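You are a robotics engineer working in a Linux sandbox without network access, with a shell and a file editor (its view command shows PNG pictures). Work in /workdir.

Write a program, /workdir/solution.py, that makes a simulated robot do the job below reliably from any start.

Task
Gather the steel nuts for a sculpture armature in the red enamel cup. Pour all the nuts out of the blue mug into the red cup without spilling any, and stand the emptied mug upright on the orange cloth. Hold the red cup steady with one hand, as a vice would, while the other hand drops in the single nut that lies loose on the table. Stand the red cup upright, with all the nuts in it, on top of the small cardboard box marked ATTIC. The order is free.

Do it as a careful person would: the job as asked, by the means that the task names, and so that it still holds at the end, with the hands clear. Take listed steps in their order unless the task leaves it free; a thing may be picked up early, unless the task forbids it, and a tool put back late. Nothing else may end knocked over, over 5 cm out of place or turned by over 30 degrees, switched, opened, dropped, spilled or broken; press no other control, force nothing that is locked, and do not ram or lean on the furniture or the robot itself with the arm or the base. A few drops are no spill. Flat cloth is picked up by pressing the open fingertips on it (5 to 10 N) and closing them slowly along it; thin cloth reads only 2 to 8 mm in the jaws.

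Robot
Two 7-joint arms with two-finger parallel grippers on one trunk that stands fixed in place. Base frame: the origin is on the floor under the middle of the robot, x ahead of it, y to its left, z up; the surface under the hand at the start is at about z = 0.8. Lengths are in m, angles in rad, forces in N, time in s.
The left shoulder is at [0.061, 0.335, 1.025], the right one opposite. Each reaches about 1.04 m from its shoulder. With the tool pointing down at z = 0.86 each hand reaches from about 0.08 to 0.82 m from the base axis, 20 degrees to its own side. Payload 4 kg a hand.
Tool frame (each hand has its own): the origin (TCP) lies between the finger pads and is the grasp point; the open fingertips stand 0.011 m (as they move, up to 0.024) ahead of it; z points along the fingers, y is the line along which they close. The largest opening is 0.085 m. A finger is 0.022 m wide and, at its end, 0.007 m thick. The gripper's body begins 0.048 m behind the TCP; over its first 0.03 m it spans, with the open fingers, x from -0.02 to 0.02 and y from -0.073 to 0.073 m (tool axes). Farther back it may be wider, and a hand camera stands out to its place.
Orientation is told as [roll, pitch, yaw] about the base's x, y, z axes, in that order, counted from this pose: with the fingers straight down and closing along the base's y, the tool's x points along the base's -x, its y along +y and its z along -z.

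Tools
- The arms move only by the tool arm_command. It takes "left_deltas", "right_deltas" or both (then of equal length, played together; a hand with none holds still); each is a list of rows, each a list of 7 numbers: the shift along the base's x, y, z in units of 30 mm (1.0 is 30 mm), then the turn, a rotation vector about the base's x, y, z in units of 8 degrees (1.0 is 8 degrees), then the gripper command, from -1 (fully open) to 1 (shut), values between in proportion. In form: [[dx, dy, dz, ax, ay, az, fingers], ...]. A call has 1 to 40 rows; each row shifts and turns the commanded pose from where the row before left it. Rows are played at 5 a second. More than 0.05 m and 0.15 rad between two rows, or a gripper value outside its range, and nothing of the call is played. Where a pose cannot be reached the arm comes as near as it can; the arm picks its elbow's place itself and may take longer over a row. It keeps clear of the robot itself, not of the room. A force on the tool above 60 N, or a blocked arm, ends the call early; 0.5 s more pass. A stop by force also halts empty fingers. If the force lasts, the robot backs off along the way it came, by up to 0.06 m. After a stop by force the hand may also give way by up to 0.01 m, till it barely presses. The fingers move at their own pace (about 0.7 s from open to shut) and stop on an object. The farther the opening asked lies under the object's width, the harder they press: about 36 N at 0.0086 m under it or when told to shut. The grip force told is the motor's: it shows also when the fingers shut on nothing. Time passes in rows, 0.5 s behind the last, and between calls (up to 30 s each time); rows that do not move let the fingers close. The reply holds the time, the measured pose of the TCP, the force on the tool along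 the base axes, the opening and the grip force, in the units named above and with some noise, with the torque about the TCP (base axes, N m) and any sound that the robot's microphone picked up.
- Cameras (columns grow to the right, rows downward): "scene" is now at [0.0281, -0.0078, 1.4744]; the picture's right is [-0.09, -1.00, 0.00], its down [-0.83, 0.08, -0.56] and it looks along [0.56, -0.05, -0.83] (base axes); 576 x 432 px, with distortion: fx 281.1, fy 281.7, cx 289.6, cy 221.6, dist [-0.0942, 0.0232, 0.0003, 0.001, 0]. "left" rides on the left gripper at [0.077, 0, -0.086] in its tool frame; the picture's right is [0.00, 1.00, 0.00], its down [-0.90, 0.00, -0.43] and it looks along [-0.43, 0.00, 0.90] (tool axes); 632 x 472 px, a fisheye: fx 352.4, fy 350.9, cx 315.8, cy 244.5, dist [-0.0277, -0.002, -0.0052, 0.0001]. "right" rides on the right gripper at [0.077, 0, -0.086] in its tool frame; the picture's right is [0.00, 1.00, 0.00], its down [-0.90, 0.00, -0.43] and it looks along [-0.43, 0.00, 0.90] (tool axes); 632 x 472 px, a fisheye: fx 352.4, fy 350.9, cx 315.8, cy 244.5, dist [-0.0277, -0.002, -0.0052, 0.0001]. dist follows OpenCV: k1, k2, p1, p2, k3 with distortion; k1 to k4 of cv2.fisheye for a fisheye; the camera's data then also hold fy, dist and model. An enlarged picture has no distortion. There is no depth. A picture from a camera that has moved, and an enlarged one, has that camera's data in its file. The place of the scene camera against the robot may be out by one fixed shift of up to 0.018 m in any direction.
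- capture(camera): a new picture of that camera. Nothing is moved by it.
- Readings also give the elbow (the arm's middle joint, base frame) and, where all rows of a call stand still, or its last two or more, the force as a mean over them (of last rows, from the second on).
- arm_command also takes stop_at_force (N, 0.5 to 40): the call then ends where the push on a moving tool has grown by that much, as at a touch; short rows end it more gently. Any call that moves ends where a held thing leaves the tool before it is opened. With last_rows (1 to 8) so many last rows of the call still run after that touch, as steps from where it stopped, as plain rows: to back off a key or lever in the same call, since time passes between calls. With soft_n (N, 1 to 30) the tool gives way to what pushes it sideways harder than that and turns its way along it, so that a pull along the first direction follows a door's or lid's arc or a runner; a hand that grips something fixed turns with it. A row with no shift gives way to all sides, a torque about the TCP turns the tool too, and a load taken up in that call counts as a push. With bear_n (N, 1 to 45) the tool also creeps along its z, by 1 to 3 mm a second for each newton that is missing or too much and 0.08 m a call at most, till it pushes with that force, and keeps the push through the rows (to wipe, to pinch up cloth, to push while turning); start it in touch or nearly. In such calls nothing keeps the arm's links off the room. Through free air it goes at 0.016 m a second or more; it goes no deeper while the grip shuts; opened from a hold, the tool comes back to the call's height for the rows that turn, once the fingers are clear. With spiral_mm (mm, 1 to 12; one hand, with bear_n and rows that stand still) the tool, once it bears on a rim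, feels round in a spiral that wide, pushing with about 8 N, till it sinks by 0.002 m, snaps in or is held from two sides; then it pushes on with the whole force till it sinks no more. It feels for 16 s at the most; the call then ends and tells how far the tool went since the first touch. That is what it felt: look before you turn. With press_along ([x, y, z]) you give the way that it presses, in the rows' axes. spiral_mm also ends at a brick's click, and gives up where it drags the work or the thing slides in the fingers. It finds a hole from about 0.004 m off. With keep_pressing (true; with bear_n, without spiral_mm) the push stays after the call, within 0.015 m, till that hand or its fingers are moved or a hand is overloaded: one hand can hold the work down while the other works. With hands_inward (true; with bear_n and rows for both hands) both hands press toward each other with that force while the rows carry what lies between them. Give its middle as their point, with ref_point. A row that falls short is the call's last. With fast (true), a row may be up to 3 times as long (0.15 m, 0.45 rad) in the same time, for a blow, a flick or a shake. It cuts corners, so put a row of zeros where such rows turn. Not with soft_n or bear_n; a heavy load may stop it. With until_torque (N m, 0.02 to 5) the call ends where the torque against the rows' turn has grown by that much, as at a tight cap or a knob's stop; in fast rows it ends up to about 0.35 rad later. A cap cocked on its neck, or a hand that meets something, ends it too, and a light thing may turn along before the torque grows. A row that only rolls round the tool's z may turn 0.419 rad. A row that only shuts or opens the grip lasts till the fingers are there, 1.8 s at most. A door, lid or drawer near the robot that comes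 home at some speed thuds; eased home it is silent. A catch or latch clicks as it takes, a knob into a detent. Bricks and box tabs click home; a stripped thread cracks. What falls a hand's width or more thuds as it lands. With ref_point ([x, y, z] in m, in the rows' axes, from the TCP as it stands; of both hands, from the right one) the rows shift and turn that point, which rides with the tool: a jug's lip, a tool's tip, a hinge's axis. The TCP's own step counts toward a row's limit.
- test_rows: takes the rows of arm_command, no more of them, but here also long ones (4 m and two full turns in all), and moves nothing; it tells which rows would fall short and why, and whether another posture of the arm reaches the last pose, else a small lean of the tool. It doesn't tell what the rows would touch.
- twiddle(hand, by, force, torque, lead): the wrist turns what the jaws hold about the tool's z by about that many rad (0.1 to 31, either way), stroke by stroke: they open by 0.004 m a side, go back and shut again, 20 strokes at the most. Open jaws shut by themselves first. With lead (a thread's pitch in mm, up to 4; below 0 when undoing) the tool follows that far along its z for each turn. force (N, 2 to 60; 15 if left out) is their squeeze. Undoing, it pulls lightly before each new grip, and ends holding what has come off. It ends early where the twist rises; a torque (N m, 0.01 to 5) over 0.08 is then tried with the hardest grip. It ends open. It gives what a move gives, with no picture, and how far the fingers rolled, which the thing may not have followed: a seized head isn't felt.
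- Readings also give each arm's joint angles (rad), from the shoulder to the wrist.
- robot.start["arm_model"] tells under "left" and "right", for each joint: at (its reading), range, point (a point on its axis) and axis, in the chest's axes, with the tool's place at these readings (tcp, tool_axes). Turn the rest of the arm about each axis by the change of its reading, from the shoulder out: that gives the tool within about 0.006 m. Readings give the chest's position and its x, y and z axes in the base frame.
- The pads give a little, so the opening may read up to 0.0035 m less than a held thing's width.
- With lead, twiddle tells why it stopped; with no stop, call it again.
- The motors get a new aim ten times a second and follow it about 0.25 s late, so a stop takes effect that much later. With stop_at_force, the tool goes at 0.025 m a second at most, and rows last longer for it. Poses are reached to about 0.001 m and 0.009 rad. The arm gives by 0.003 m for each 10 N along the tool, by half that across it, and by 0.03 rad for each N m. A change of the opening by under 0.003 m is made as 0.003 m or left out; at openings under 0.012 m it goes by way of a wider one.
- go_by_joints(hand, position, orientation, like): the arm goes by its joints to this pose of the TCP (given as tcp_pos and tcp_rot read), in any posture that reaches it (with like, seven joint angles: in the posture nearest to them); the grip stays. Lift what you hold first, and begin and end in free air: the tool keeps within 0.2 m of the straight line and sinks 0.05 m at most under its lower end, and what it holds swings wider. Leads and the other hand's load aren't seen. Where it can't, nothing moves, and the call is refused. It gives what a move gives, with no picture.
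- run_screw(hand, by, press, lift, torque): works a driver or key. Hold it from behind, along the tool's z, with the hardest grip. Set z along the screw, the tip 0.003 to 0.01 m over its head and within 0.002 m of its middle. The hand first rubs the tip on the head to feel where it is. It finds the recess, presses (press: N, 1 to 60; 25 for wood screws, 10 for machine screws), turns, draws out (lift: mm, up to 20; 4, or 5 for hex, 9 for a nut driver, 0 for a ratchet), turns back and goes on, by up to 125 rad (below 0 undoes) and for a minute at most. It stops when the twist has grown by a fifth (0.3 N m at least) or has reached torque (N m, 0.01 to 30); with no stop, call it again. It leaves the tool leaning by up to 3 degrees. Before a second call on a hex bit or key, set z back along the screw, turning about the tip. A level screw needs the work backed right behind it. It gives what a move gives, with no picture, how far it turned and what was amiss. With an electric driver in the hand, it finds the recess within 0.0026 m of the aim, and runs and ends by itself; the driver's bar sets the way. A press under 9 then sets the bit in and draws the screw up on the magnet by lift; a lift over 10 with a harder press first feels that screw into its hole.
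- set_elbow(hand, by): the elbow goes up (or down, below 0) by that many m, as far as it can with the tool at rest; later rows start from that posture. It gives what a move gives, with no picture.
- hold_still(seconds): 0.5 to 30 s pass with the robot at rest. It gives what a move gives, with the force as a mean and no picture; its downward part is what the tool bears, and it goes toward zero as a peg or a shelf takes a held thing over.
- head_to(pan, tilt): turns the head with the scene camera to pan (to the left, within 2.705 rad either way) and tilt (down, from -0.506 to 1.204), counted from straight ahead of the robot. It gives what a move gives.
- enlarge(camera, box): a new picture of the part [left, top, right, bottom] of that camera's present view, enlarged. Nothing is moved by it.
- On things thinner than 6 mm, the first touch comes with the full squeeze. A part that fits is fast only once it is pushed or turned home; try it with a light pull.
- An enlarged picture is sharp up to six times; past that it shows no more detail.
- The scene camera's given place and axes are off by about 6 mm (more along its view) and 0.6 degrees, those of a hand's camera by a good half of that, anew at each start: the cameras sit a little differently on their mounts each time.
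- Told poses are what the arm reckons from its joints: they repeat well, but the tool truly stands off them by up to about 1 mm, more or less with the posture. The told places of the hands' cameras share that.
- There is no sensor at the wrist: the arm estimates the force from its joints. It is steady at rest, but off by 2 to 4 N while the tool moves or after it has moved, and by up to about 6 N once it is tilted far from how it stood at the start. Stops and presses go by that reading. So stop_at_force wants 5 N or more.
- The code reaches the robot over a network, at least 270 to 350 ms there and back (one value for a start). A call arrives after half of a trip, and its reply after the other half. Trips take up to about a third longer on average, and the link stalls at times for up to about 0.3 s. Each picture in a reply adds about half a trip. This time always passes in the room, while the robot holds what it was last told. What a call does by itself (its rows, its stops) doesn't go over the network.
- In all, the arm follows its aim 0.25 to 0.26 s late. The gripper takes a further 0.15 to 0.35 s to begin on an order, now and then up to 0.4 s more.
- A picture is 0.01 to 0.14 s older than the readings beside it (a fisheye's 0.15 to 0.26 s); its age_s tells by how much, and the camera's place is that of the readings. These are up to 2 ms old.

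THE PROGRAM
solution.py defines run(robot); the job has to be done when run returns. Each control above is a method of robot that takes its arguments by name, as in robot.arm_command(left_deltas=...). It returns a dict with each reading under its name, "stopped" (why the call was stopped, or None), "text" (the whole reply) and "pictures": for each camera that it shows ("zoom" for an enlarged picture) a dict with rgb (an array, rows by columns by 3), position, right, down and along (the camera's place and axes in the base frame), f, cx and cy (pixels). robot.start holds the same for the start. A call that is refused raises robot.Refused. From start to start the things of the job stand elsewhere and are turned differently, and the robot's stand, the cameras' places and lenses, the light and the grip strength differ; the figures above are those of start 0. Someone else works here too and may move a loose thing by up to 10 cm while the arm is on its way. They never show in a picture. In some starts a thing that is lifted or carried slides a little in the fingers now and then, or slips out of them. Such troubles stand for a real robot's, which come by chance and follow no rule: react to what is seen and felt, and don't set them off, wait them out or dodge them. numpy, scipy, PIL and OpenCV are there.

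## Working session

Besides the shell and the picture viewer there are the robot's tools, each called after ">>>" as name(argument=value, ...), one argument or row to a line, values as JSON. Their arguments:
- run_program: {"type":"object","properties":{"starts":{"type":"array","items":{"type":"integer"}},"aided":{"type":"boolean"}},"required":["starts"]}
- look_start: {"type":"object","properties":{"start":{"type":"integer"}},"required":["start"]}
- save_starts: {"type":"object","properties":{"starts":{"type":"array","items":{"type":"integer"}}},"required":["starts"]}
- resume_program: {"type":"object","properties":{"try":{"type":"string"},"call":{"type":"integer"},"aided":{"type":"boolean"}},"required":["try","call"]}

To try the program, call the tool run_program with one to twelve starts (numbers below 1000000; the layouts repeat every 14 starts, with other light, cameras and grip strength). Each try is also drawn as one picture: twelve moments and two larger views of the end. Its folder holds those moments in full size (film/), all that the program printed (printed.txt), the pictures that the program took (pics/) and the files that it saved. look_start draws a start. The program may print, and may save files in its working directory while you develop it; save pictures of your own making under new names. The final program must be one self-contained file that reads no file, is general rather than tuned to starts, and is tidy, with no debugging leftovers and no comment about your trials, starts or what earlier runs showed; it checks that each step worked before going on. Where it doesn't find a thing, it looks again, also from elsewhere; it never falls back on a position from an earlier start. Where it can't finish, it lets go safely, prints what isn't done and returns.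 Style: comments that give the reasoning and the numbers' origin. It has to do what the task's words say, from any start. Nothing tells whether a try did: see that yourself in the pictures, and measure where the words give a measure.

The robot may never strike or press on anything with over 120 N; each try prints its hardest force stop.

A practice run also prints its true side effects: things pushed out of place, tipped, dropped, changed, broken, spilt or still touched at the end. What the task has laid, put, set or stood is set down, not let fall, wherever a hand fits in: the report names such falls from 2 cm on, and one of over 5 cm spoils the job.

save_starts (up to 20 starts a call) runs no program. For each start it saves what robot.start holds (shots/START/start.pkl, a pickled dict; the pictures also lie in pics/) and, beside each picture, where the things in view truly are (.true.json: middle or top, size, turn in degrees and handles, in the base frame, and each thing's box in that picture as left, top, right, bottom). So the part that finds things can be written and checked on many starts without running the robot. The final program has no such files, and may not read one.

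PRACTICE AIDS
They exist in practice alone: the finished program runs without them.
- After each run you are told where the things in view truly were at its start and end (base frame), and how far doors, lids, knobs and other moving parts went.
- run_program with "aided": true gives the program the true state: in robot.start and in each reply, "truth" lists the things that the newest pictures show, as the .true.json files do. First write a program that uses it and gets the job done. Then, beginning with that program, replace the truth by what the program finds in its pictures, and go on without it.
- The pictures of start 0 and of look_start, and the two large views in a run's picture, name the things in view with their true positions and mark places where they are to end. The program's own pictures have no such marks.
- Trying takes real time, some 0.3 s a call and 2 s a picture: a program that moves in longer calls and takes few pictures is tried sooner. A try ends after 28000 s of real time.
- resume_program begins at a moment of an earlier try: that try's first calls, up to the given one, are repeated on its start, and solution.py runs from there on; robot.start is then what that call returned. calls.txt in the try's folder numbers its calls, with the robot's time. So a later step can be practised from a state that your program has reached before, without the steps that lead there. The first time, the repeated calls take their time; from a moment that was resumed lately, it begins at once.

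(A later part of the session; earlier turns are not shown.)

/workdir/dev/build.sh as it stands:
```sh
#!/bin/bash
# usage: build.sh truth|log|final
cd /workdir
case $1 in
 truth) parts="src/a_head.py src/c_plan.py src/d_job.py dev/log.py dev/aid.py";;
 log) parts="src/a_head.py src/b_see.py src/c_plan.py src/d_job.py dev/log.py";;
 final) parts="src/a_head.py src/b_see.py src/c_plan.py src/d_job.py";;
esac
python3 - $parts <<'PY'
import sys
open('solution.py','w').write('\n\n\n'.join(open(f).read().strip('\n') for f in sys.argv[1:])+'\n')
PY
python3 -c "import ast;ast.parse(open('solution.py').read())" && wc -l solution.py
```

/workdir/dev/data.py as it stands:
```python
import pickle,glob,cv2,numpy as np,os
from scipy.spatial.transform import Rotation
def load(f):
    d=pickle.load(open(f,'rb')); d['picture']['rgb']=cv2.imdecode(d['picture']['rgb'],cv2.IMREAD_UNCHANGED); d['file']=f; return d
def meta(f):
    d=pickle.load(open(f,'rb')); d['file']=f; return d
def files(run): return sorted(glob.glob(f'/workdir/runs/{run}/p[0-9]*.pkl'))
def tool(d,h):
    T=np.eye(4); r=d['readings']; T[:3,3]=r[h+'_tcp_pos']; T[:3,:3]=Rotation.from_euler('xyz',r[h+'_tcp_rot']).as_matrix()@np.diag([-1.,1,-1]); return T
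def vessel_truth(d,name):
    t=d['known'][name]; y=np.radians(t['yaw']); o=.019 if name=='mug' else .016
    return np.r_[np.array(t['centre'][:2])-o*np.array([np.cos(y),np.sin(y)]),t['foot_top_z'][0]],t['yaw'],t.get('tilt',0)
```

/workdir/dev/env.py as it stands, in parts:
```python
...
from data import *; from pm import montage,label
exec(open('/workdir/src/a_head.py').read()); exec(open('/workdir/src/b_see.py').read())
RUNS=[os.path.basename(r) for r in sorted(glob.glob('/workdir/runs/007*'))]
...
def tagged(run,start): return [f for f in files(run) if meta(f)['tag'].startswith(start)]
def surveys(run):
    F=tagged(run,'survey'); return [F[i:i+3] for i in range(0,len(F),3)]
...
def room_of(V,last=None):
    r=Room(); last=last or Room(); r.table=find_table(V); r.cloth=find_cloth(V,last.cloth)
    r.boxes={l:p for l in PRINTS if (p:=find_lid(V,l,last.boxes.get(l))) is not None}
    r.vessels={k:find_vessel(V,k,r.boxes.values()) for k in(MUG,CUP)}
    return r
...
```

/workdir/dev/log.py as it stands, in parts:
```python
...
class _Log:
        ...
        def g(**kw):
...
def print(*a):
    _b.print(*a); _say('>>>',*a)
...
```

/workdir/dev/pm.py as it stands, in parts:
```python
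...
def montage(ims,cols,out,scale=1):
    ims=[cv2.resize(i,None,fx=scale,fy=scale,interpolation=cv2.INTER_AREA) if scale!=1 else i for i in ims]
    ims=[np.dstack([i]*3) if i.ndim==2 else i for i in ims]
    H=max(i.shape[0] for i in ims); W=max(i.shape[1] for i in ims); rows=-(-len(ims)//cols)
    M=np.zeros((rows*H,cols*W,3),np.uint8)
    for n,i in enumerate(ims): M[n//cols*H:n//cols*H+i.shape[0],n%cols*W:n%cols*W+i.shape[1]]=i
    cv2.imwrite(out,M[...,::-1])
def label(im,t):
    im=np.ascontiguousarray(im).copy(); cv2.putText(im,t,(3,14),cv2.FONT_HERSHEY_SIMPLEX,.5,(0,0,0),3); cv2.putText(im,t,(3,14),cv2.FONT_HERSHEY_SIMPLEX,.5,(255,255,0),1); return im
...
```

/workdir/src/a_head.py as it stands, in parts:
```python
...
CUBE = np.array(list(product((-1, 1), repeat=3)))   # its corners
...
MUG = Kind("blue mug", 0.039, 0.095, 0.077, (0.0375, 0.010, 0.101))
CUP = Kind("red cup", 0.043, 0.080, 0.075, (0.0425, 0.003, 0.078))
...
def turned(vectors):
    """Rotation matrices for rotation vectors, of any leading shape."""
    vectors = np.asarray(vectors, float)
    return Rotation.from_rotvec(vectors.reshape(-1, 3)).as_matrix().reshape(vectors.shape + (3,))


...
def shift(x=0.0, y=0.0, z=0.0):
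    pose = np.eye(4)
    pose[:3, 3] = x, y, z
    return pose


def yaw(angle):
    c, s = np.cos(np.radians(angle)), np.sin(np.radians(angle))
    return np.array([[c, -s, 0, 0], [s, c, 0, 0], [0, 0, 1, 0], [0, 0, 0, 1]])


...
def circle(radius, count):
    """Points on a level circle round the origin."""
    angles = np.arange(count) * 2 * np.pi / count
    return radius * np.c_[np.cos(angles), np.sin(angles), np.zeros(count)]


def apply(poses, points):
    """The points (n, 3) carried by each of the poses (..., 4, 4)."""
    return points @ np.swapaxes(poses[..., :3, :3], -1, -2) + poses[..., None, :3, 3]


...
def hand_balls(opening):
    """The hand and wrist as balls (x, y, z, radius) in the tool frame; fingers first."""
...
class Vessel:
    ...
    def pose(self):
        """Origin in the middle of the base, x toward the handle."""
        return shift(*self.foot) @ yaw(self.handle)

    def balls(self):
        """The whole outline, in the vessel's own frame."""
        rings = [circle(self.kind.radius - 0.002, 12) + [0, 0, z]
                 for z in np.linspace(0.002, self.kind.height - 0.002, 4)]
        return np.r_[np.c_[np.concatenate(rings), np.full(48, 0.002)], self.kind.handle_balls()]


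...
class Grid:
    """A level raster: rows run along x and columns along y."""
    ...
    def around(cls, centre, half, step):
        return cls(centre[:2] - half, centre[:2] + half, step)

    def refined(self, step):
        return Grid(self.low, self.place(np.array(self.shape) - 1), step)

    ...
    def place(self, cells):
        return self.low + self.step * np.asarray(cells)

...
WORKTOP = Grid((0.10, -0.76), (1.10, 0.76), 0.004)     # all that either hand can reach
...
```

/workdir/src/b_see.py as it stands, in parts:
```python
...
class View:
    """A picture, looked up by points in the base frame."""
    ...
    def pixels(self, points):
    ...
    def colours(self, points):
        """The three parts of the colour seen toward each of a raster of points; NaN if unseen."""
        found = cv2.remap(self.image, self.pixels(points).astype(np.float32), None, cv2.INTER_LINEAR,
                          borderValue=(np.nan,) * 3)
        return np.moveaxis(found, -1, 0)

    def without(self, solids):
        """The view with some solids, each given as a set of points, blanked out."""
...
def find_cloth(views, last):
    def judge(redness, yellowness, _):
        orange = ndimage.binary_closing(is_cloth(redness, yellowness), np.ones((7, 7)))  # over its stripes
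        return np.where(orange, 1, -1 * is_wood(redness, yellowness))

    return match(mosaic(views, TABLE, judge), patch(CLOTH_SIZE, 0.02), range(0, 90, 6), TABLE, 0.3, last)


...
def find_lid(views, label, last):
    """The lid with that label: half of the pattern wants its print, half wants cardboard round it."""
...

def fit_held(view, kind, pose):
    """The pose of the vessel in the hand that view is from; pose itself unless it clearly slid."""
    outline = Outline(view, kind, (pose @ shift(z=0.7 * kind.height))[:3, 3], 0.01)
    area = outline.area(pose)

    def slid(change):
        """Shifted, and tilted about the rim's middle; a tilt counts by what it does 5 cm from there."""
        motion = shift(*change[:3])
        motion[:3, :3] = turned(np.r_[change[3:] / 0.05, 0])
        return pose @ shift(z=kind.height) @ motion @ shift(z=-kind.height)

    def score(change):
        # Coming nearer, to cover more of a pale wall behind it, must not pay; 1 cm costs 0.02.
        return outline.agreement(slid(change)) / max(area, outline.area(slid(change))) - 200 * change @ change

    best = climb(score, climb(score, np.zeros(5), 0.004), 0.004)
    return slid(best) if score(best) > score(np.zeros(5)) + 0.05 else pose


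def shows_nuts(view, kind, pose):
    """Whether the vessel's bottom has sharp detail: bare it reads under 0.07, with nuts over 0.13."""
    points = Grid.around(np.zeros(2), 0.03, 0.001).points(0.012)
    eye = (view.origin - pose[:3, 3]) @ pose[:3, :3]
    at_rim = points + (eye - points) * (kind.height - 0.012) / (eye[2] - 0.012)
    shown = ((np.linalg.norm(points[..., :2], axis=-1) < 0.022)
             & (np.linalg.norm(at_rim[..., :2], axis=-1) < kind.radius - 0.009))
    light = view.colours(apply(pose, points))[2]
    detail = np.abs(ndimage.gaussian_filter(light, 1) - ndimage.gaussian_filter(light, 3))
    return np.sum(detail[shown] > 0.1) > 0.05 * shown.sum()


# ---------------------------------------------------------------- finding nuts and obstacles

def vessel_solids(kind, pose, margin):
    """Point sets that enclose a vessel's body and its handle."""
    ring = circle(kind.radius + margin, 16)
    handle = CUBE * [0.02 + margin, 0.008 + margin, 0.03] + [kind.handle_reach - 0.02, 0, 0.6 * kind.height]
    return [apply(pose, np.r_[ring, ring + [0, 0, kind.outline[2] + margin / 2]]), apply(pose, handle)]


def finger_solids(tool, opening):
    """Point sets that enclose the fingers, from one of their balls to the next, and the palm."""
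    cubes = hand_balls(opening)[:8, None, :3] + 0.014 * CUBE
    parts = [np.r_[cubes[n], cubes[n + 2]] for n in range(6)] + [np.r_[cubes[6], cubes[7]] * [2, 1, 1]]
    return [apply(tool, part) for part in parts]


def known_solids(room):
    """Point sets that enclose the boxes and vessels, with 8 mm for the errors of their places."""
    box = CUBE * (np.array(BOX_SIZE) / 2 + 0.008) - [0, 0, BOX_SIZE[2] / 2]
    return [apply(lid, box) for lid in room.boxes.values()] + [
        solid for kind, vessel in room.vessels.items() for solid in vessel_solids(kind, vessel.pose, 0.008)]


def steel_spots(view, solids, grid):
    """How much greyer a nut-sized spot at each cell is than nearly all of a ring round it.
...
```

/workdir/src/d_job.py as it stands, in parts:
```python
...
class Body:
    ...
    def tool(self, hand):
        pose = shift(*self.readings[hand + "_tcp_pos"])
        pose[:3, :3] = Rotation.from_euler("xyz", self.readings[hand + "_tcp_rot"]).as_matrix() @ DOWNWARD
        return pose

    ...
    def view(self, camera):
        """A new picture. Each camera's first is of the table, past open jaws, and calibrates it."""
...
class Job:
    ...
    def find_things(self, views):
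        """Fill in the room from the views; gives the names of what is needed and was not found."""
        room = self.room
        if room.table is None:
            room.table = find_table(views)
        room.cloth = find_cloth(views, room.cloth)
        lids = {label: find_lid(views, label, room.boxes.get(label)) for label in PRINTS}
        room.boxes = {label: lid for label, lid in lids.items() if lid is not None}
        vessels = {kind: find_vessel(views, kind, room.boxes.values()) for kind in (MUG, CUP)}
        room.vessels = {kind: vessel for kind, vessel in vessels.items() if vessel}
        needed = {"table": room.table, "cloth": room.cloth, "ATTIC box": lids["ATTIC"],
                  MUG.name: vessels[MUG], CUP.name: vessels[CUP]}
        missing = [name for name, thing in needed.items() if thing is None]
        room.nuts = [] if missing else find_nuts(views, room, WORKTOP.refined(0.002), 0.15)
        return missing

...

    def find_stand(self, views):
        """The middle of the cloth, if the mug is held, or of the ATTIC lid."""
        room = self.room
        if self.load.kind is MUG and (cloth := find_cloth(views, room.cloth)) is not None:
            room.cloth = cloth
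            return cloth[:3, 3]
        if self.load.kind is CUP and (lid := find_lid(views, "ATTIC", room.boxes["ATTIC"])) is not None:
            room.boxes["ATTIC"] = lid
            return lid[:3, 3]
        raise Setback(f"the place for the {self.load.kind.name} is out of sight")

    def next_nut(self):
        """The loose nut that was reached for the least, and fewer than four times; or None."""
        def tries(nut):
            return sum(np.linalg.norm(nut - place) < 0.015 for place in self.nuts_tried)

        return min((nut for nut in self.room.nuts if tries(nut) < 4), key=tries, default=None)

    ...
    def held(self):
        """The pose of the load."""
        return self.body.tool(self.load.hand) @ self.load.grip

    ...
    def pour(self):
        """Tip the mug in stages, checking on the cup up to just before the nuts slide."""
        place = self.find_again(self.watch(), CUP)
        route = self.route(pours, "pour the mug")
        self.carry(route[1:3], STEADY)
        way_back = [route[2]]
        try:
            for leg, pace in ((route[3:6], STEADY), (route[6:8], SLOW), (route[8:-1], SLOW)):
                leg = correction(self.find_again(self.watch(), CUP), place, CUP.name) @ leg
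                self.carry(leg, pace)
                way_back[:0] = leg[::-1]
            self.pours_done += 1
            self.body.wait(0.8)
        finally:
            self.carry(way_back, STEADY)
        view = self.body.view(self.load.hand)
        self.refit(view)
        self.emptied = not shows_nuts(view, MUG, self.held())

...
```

```bash
cd /workdir; export OMP_NUM_THREADS=1; python3 - <<'EOF'
s=open('src/b_see.py').read()
a=s.index('def shows_nuts'); b=s.index('# ---------------------------------------------------------------- finding nuts')
s=s[:a]+'''def seen_into_mug(view, poses, points):
    """Which of the points (n, 3) inside the mug show through its mouth, 7 mm clear of the rim's outside."""
    eyes = apply(np.linalg.inv(poses), view.origin[None])
    at_rim = points + (eyes - points) * (MUG.height - points[:, 2:]) / (eyes[..., 2:] - points[:, 2:])
    return np.linalg.norm(at_rim[..., :2], axis=-1) < MUG.radius - 0.007


def fit_mug_tilt(view, pose):
    """The held mug's pose, turned about its mouth until the edge of its bottom fits; None if it never does.

    The hand's camera looks into the mug, whose outline then tells little of how far it
    has swivelled between the pads. The edge is a crisp line, 33 mm from the axis and
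    15 mm up; a circle scores 0.7 or more on it and mostly under 0.5 elsewhere.
    """
    mouth = (pose @ shift(z=MUG.height))[:3, 3]
    # The tilt, and some play to the side and in depth for the error of the mouth's place.
    trials = np.array(list(product(np.radians(np.arange(-21, 21.1, 0.75)),
                                   np.linspace(-0.004, 0.004, 9), np.linspace(-0.008, 0.008, 5))))
    turns = np.tile(np.eye(4), (len(trials), 1, 1))
    turns[:, :3, :3] = turned(trials[:, :1] * view.axes[0])
    poses = shift(*mouth) @ turns @ shift(*-mouth) @ pose
    rings = np.array([circle(0.033 + step * 0.0007, 96) for step in (-3, -1, 1, 3)]) + [0, 0, 0.015]
    points = apply(poses, rings.reshape(-1, 3)) + trials[:, None, 1:] @ view.axes[[0, 2]]
    light = np.nan_to_num(view.colours(points)[2]).reshape(len(poses), 4, -1)
    # The third difference across the edge leaves out soft shading; the mean along it, the grain.
    edge = np.abs(ndimage.uniform_filter1d(np.diff(light, 3, axis=1)[:, 0], 9, mode="wrap"))
    shown = seen_into_mug(view, poses, rings[1])
    scores = (np.tanh(edge / 0.12) * shown).sum(axis=1) / (shown.sum(axis=1) + 8)
    return poses[scores.argmax()] if scores.max() > 0.62 else None


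def fit_held(view, kind, pose):
    """The pose of the vessel in the hand that view is from, where pose is what was last known."""
    slid = fit_slide(view, kind, pose)
    if kind is CUP:
        return slid
    fits = (fit_mug_tilt(view, start) for start in (slid, pose))
    return next((fit for fit in fits if fit is not None), pose)


def shows_nuts(view, pose):
    """Whether the mug's bottom has sharp detail: bare it reads under 0.07, with nuts over 0.13."""
    points = Grid.around(np.zeros(2), 0.03, 0.001).points(0.012)
    light = view.colours(apply(pose, points))[2]
    detail = np.abs(ndimage.gaussian_filter(light, 1) - ndimage.gaussian_filter(light, 3)).ravel()
    points = points.reshape(-1, 3)
    shown = (np.linalg.norm(points[:, :2], axis=1) < 0.022) & seen_into_mug(view, pose, points)
    return np.sum(detail[shown] > 0.1) > 0.05 * shown.sum()


'''+s[b:]
s=s.replace('''def fit_held(view, kind, pose):
    """The pose of the vessel in the hand that view is from; pose itself unless it clearly slid."""''','''def fit_slide(view, kind, pose):
    """The pose of a held vessel by its outline; pose itself unless it has clearly slid from there."""''')
open('src/b_see.py','w').write(s)
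s=open('src/d_job.py').read()
s=s.replace("shows_nuts(view, MUG, self.held())","shows_nuts(view, self.held())")
open('src/d_job.py','w').write(s)
EOF
cat > dev/t36.py <<'EOF'
exec(open('/workdir/dev/env.py').read())
for run,c,grip,seq in pickle.load(open('/workdir/dev/heldmug.pkl','rb'))[int(sys.argv[1])::2]:
    o=[]
    for f in seq:
        d=load(f); T=tool(d,d['camera']); pose=T@grip; t=d['known']['mug']
        if pose[2,2]<.34: continue
        v=View(d['picture'],*c); p2=fit_held(v,MUG,pose); grip=np.linalg.inv(T)@p2
        e=np.linalg.norm((p2@[.019,0,.0475,1])[:3]-t['centre']); est=np.degrees(np.arccos(p2[2,2].clip(-1,1)))
        o.append(f"{est:.0f}/{t.get('tilt',0)} e{e*1000:.0f}{'=' if p2 is pose else ''}{'N' if est<30 and shows_nuts(v,p2) else ''}")
    print(run[2:],'|'.join(o))
EOF
time (python3 dev/t36.py 0 > /tmp/o0 & python3 dev/t36.py 1 > /tmp/o1; wait) 2>&1 | tail -3; cat /tmp/o0 /tmp/o1
```

```text
5_start1 1/0 e1N|2/0 e2N|60/60 e1|1/3 e2|2/3 e4|2/3 e4|1/2 e4
5_start3 3/0 e3N|1/0 e3N|60/60 e2|3/0 e3|3/0 e3|2/0 e2|3/0 e1
6_start11 2/0 e1N|2/0 e2N|60/60 e1|0/0 e0|1/0 e1|0/0 e0|1/0 e0
6_start13 2/0 e2N|2/0 e2N|59/60 e2|0/0 e1|2/0 e2|2/1 e3|2/0 e3
6_start5 0/0 e1N
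6_start6 0/0 e1N|1/0 e2N|60/60 e1|0/0 e1|1/0 e1|1/0 e1|0/0 e1
6_start8 0/0 e0N|0/0 e1N|60/60 e1|3/0 e3|2/0 e5|0/1 e4|2/1 e2
7_start14 0/0 e0N|2/0 e1N|59/60 e2|0/0 e0|1/0 e1|0/0 e1|1/0 e2
7_start16 0/0 e0N|2/0 e1N|59/59 e2|3/0 e4|0/0 e4|0/1 e5|0/0 e4
7_start18 2/0 e2N|2/0 e2N|60/60 e1|2/5 e2|4/5 e0|4/5 e1|2/4 e1
7_start21 2/0 e1N|2/0 e2N|59/60 e2|0/1 e1|2/0 e2|1/1 e1|2/0 e1
7_start24 1/0 e1N|2/0 e2N|61/60 e2|1/0 e1|1/0 e2|1/0 e2|1/0 e1
7_start26 1/0 e1N|1/0 e1N|57/58 e2|9/8 e4|8/8 e4|9/8 e4|6/4 e4
8_start28 2/0 e1N|2/0 e1N
8_start29 2/0 e2N|2/0 e2N|1/0 e1N|61/60 e2|1/0 e1|1/0 e2|1/0 e2|2/0 e2
8_start31 0/0 e1N|0/0 e1N|2/0 e2N|60/60 e0|1/1 e1|1/1 e1|0/0 e2|0/0 e0
8_start33 0/0 e1N|2/0 e1N|2/0 e2N|60/60 e0|5/5 e1|5/5 e1|1/1 e2|3/2 e1
8_start35 0/0 e1N|2/0 e2N|3/1 e2N|61/59 e5|0/1 e4|0/1 e4|1/1 e4|3/3 e7
8_start37 1/0 e1N|1/0 e1N|0/0 e1N|58/60 e2|1/0 e1|1/0 e1|1/0 e1|1/0 e2
8_start39 3/0 e3N|2/0 e2N
5_start2 1/0 e1N|0/0 e0N|59/60 e1|0/0 e1|1/0 e1|1/0 e1|1/0 e1
6_start10 1/0 e1N|2/0 e1N|61/60 e1|3/4 e1|3/3 e0|4/4 e0|3/3 e0
6_start12 1/0 e1N|1/0 e1N|60/60 e1|1/0 e1|0/0 e0|1/1 e0|0/0 e0
6_start4 2/0 e2N|0/0 e1N|61/60 e2|2/0 e3|2/0 e2|1/1 e2|0/0 e1
6_start5 1/0 e1N|1/0 e1N|61/60 e1|0/2 e2|1/2 e2|1/2 e2|1/1 e3
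6_start7 1/0 e1N|2/0 e2N|59/60 e2|2/0 e3|2/0 e2|0/0 e2|2/0 e2
6_start9 2/0 e1N|1/0 e3N|60/60 e2|1/0 e1|0/0 e1|1/0 e2|0/0 e0
7_start15 1/0 e1N|2/0 e2N|60/60 e1|2/0 e1|1/0 e2|1/0 e1|2/0 e1
7_start17 2/0 e1N|1/0 e2N|59/59 e1|0/0 e1|0/0 e1|0/0 e1|0/1 e1
7_start19 1/0 e1N|1/0 e1N|61/60 e1|0/1 e3|0/0 e3|1/0 e4|1/0 e3
7_start22 2/0 e1N|0/0 e0N|59/60 e1|1/0 e2|0/0 e1|0/1 e0|2/0 e2
7_start25 2/0 e2N|1/1 e1N|60/60 e2|1/0 e3|2/0 e1|1/1 e1|1/0 e1
7_start27 2/0 e2N|2/0 e2N|60/60 e1|2/0 e2|1/0 e2|1/0 e2|2/0 e2
8_start28 0/0 e1N|0/0 e1N|0/0 e2N|61/60 e3|1/2 e3|0/2 e3|0/3 e2|0/2 e2
8_start30 1/0 e1N|1/0 e0N|1/0 e1N|60/60 e1|1/0 e1|2/0 e2|1/0 e1|1/0 e1
8_start32 1/0 e1N|1/0 e1N|1/0 e1N|60/60 e1|2/1 e1|2/1 e1|2/1 e2|2/0 e3
8_start34 2/0 e2N|2/0 e2N|1/1 e2N|61/60 e3|9/9 e1|8/9 e2|8/9 e2|55/53 e2|9/9 e2|7/9 e3|9/9 e2|51/51 e8|16/18 e4|17/18 e4|17/16 e3|16/17 e2
8_start36 1/0 e1N|1/0 e1N|2/0 e2N|60/60 e1|2/0 e2|1/0 e2|0/0 e1|1/0 e1
8_start38 2/0 e2N|2/0 e2N|2/0 e2N|61/60 e1|1/1 e2|1/1 e2|1/1 e2|5/1 e4
8_start39 2/0 e2N|2/0 e2N|2/0 e2N|59/58 e4|2/0 e4|2/0 e4|2/1 e3|2/1 e3
real	2m54.614s
user	4m2.624s
sys	1m17.857s
```

```bash
cd /workdir; export OMP_NUM_THREADS=1; cat > dev/t37.py <<'EOF'
exec(open('/workdir/dev/env.py').read())
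def match(verdicts, pattern, angles, z, least, last=None):
    global SC
    SC=np.max([cv2.filter2D(verdicts.astype(np.float32), -1, ndimage.rotate(pattern / np.abs(pattern).sum(), a, order=1), borderType=cv2.BORDER_CONSTANT) for a in angles],axis=0)
    global VD; VD=verdicts
ims=[]
for run in [os.path.basename(r) for r in sorted(glob.glob('/workdir/runs/008*'))][int(sys.argv[1])::2]:
    F=[f for f in tagged(run,'watch<stand')]; o=[]
    for i in range(0,min(len(F),30),3):
        VD_=[view(run,f) for f in F[i:i+3]]; d=VD_[0][1]; h=d['camera']; cup=d['readings'][h+'_finger_gap']<.02
        k=CUP if cup else MUG; foot,yw,_=vessel_truth(d,'enamel mug' if cup else 'mug')
        if np.linalg.norm(foot[:2]-d['known']['ATTIC' if cup else 'duster']['centre'][:2])>.05: continue
        s='C' if cup else 'M'
        for blank in (1,0):
            V=[v.without(vessel_solids(k,shift(*foot)@yaw(yw),.003)) if blank else v for v,_ in VD_]
            find_lid(V,'ATTIC',None) if cup else find_cloth(V,None)
            D=np.linalg.norm(WORKTOP.points(0)[...,:2]-d['known']['ATTIC' if cup else 'duster']['centre'][:2],axis=-1)
            s+=f' {SC[D<.015].max():.2f}/{SC[D>.04].max():.2f}'
            if blank and cup: ims.append(label((VD[80:,130:300]*127+128).astype(np.uint8),run[-2:]))
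        o.append(s)
    print(run,' | '.join(o))
montage(ims,8,f'/workdir/dev/m{sys.argv[1]}.png')
EOF
time (python3 dev/t37.py 0 > /tmp/o0 & python3 dev/t37.py 1 > /tmp/o1; wait) 2>&1 | tail -3; cat /tmp/o0 /tmp/o1
```

```text
008_start28 M 0.37/0.31 0.38/0.32 | M 0.37/0.31 0.39/0.32 | C 0.31/0.27 0.40/0.28
008_start30 M 0.53/0.33 0.52/0.32 | C 0.32/0.26 0.37/0.28
008_start32 M 0.23/0.21 0.28/0.26 | M 0.24/0.22 0.28/0.26 | C 0.28/0.25 0.36/0.26
008_start34 M 0.43/0.30 0.48/0.33 | M 0.42/0.29 0.47/0.32 | C 0.29/0.27 0.44/0.25
008_start36 M 0.32/0.27 0.34/0.29 | M 0.32/0.27 0.34/0.29 | C 0.34/0.23 0.43/0.24
008_start38 M 0.44/0.28 0.45/0.28 | C 0.37/0.20 0.44/0.21
008_start29 M 0.46/0.33 0.49/0.35 | M 0.46/0.33 0.48/0.34 | C 0.27/0.28 0.33/0.20
008_start31 M 0.27/0.24 0.29/0.25 | M 0.26/0.23 0.28/0.25 | C 0.31/0.19 0.37/0.24
008_start33 M 0.47/0.34 0.48/0.35 | M 0.49/0.36 0.50/0.36 | C 0.15/0.17 0.31/0.25 | C 0.15/0.17 0.31/0.25 | C 0.34/0.22 0.45/0.18
008_start35 M 0.65/0.44 0.65/0.45 | C 0.18/0.21 0.35/0.34 | C 0.18/0.21 0.35/0.35 | C 0.21/0.21 0.35/0.31
008_start37 M 0.60/0.38 0.61/0.38 | C 0.32/0.25 0.38/0.23
008_start39 M 0.40/0.27 0.43/0.29 | M 0.39/0.26 0.43/0.30 | C 0.29/0.28 0.36/0.29
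real	1m22.982s
user	2m14.826s
sys	0m3.634s
```

```bash
cd /workdir; export OMP_NUM_THREADS=1; cat > dev/t38.py <<'EOF'
exec(open('/workdir/dev/env.py').read())
ims=[]
for run,p,k in (('008_start29',(.46,.385),3),('008_start32',(.804,.517),0)):
    F=surveys(run)[k]; V=[view(run,f)[0] for f in F]; room=room_of(V); g=Grid.around(np.array(p),.1,.001)
    for v in V:
        sc=steel_spots(v,known_solids(room),g)[80:120,80:120].max() if v.on_hand else 0
        ims.append(label(cv2.remap(v.lens['rgb'],v.pixels(g.points(.809)).astype(np.float32),None,cv2.INTER_LINEAR),f'{run[9:]} {sc:.2f}'))
montage(ims,6,'/workdir/dev/m.png')
EOF
python3 dev/t38.py; grep -n "SHIFTED\|>>>" runs/008_start29/log.txt runs/008_start36/log.txt
```

```text
runs/008_start29/log.txt:47:>>> Setback: the nut is out of sight
runs/008_start29/log.txt:86:>>> Setback: the nut is out of sight
runs/008_start29/log.txt:91:>>> Setback: the nut is out of sight
runs/008_start29/log.txt:120:>>> All steps are done.
runs/008_start36/log.txt:47:>>> Setback: the nut is not where it was
runs/008_start36/log.txt:109:>>> All steps are done.
```

View /workdir/dev/m.png

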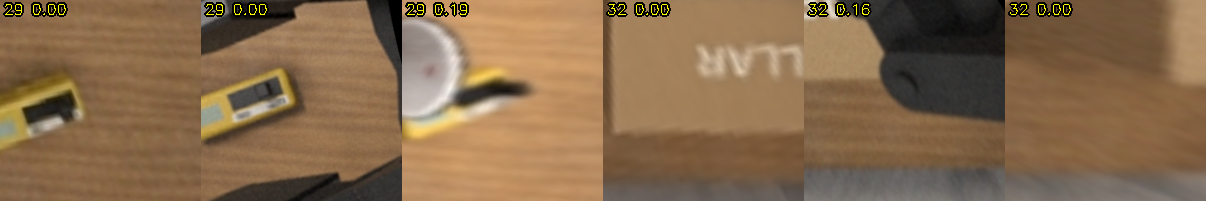

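```bash
cd /workdir; python3 - <<'EOF'
s=open('src/b_see.py').read()
s=s.replace('''    cubes = hand_balls(opening)[:8, None, :3] + 0.014 * CUBE
''','''    balls = hand_balls(opening)[:8, None]
    cubes = balls[..., :3] + np.clip(balls[..., 3:], 0.014, 0.017) * CUBE
''')
open('src/b_see.py','w').write(s)
s=open('src/d_job.py').read()
s=s.replace("WORKTOP.refined(0.002), 0.15)","WORKTOP.refined(0.002), 0.2)")
a=s.index('    def find_stand'); b=s.index('    def next_nut')
s=s[:a]+'''    def find_stand(self, views):
        """The middle of the cloth, if the mug is held, or else of the ATTIC lid.

        The hand and its load cover much of it at the end; shifted, it would show again.
        """
        room = self.room
        if self.load.kind is MUG:
            seen = find_cloth(views, room.cloth)
            room.cloth = room.cloth if seen is None else seen
            return room.cloth[:3, 3]
        seen = find_lid(views, "ATTIC", room.boxes["ATTIC"])
        room.boxes["ATTIC"] = room.boxes["ATTIC"] if seen is None else seen
        return room.boxes["ATTIC"][:3, 3]

'''+s[b:]
open('src/d_job.py','w').write(s)
EOF
dev/build.sh log; python3 -c "import solution"
```

```text
1561 solution.py
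```

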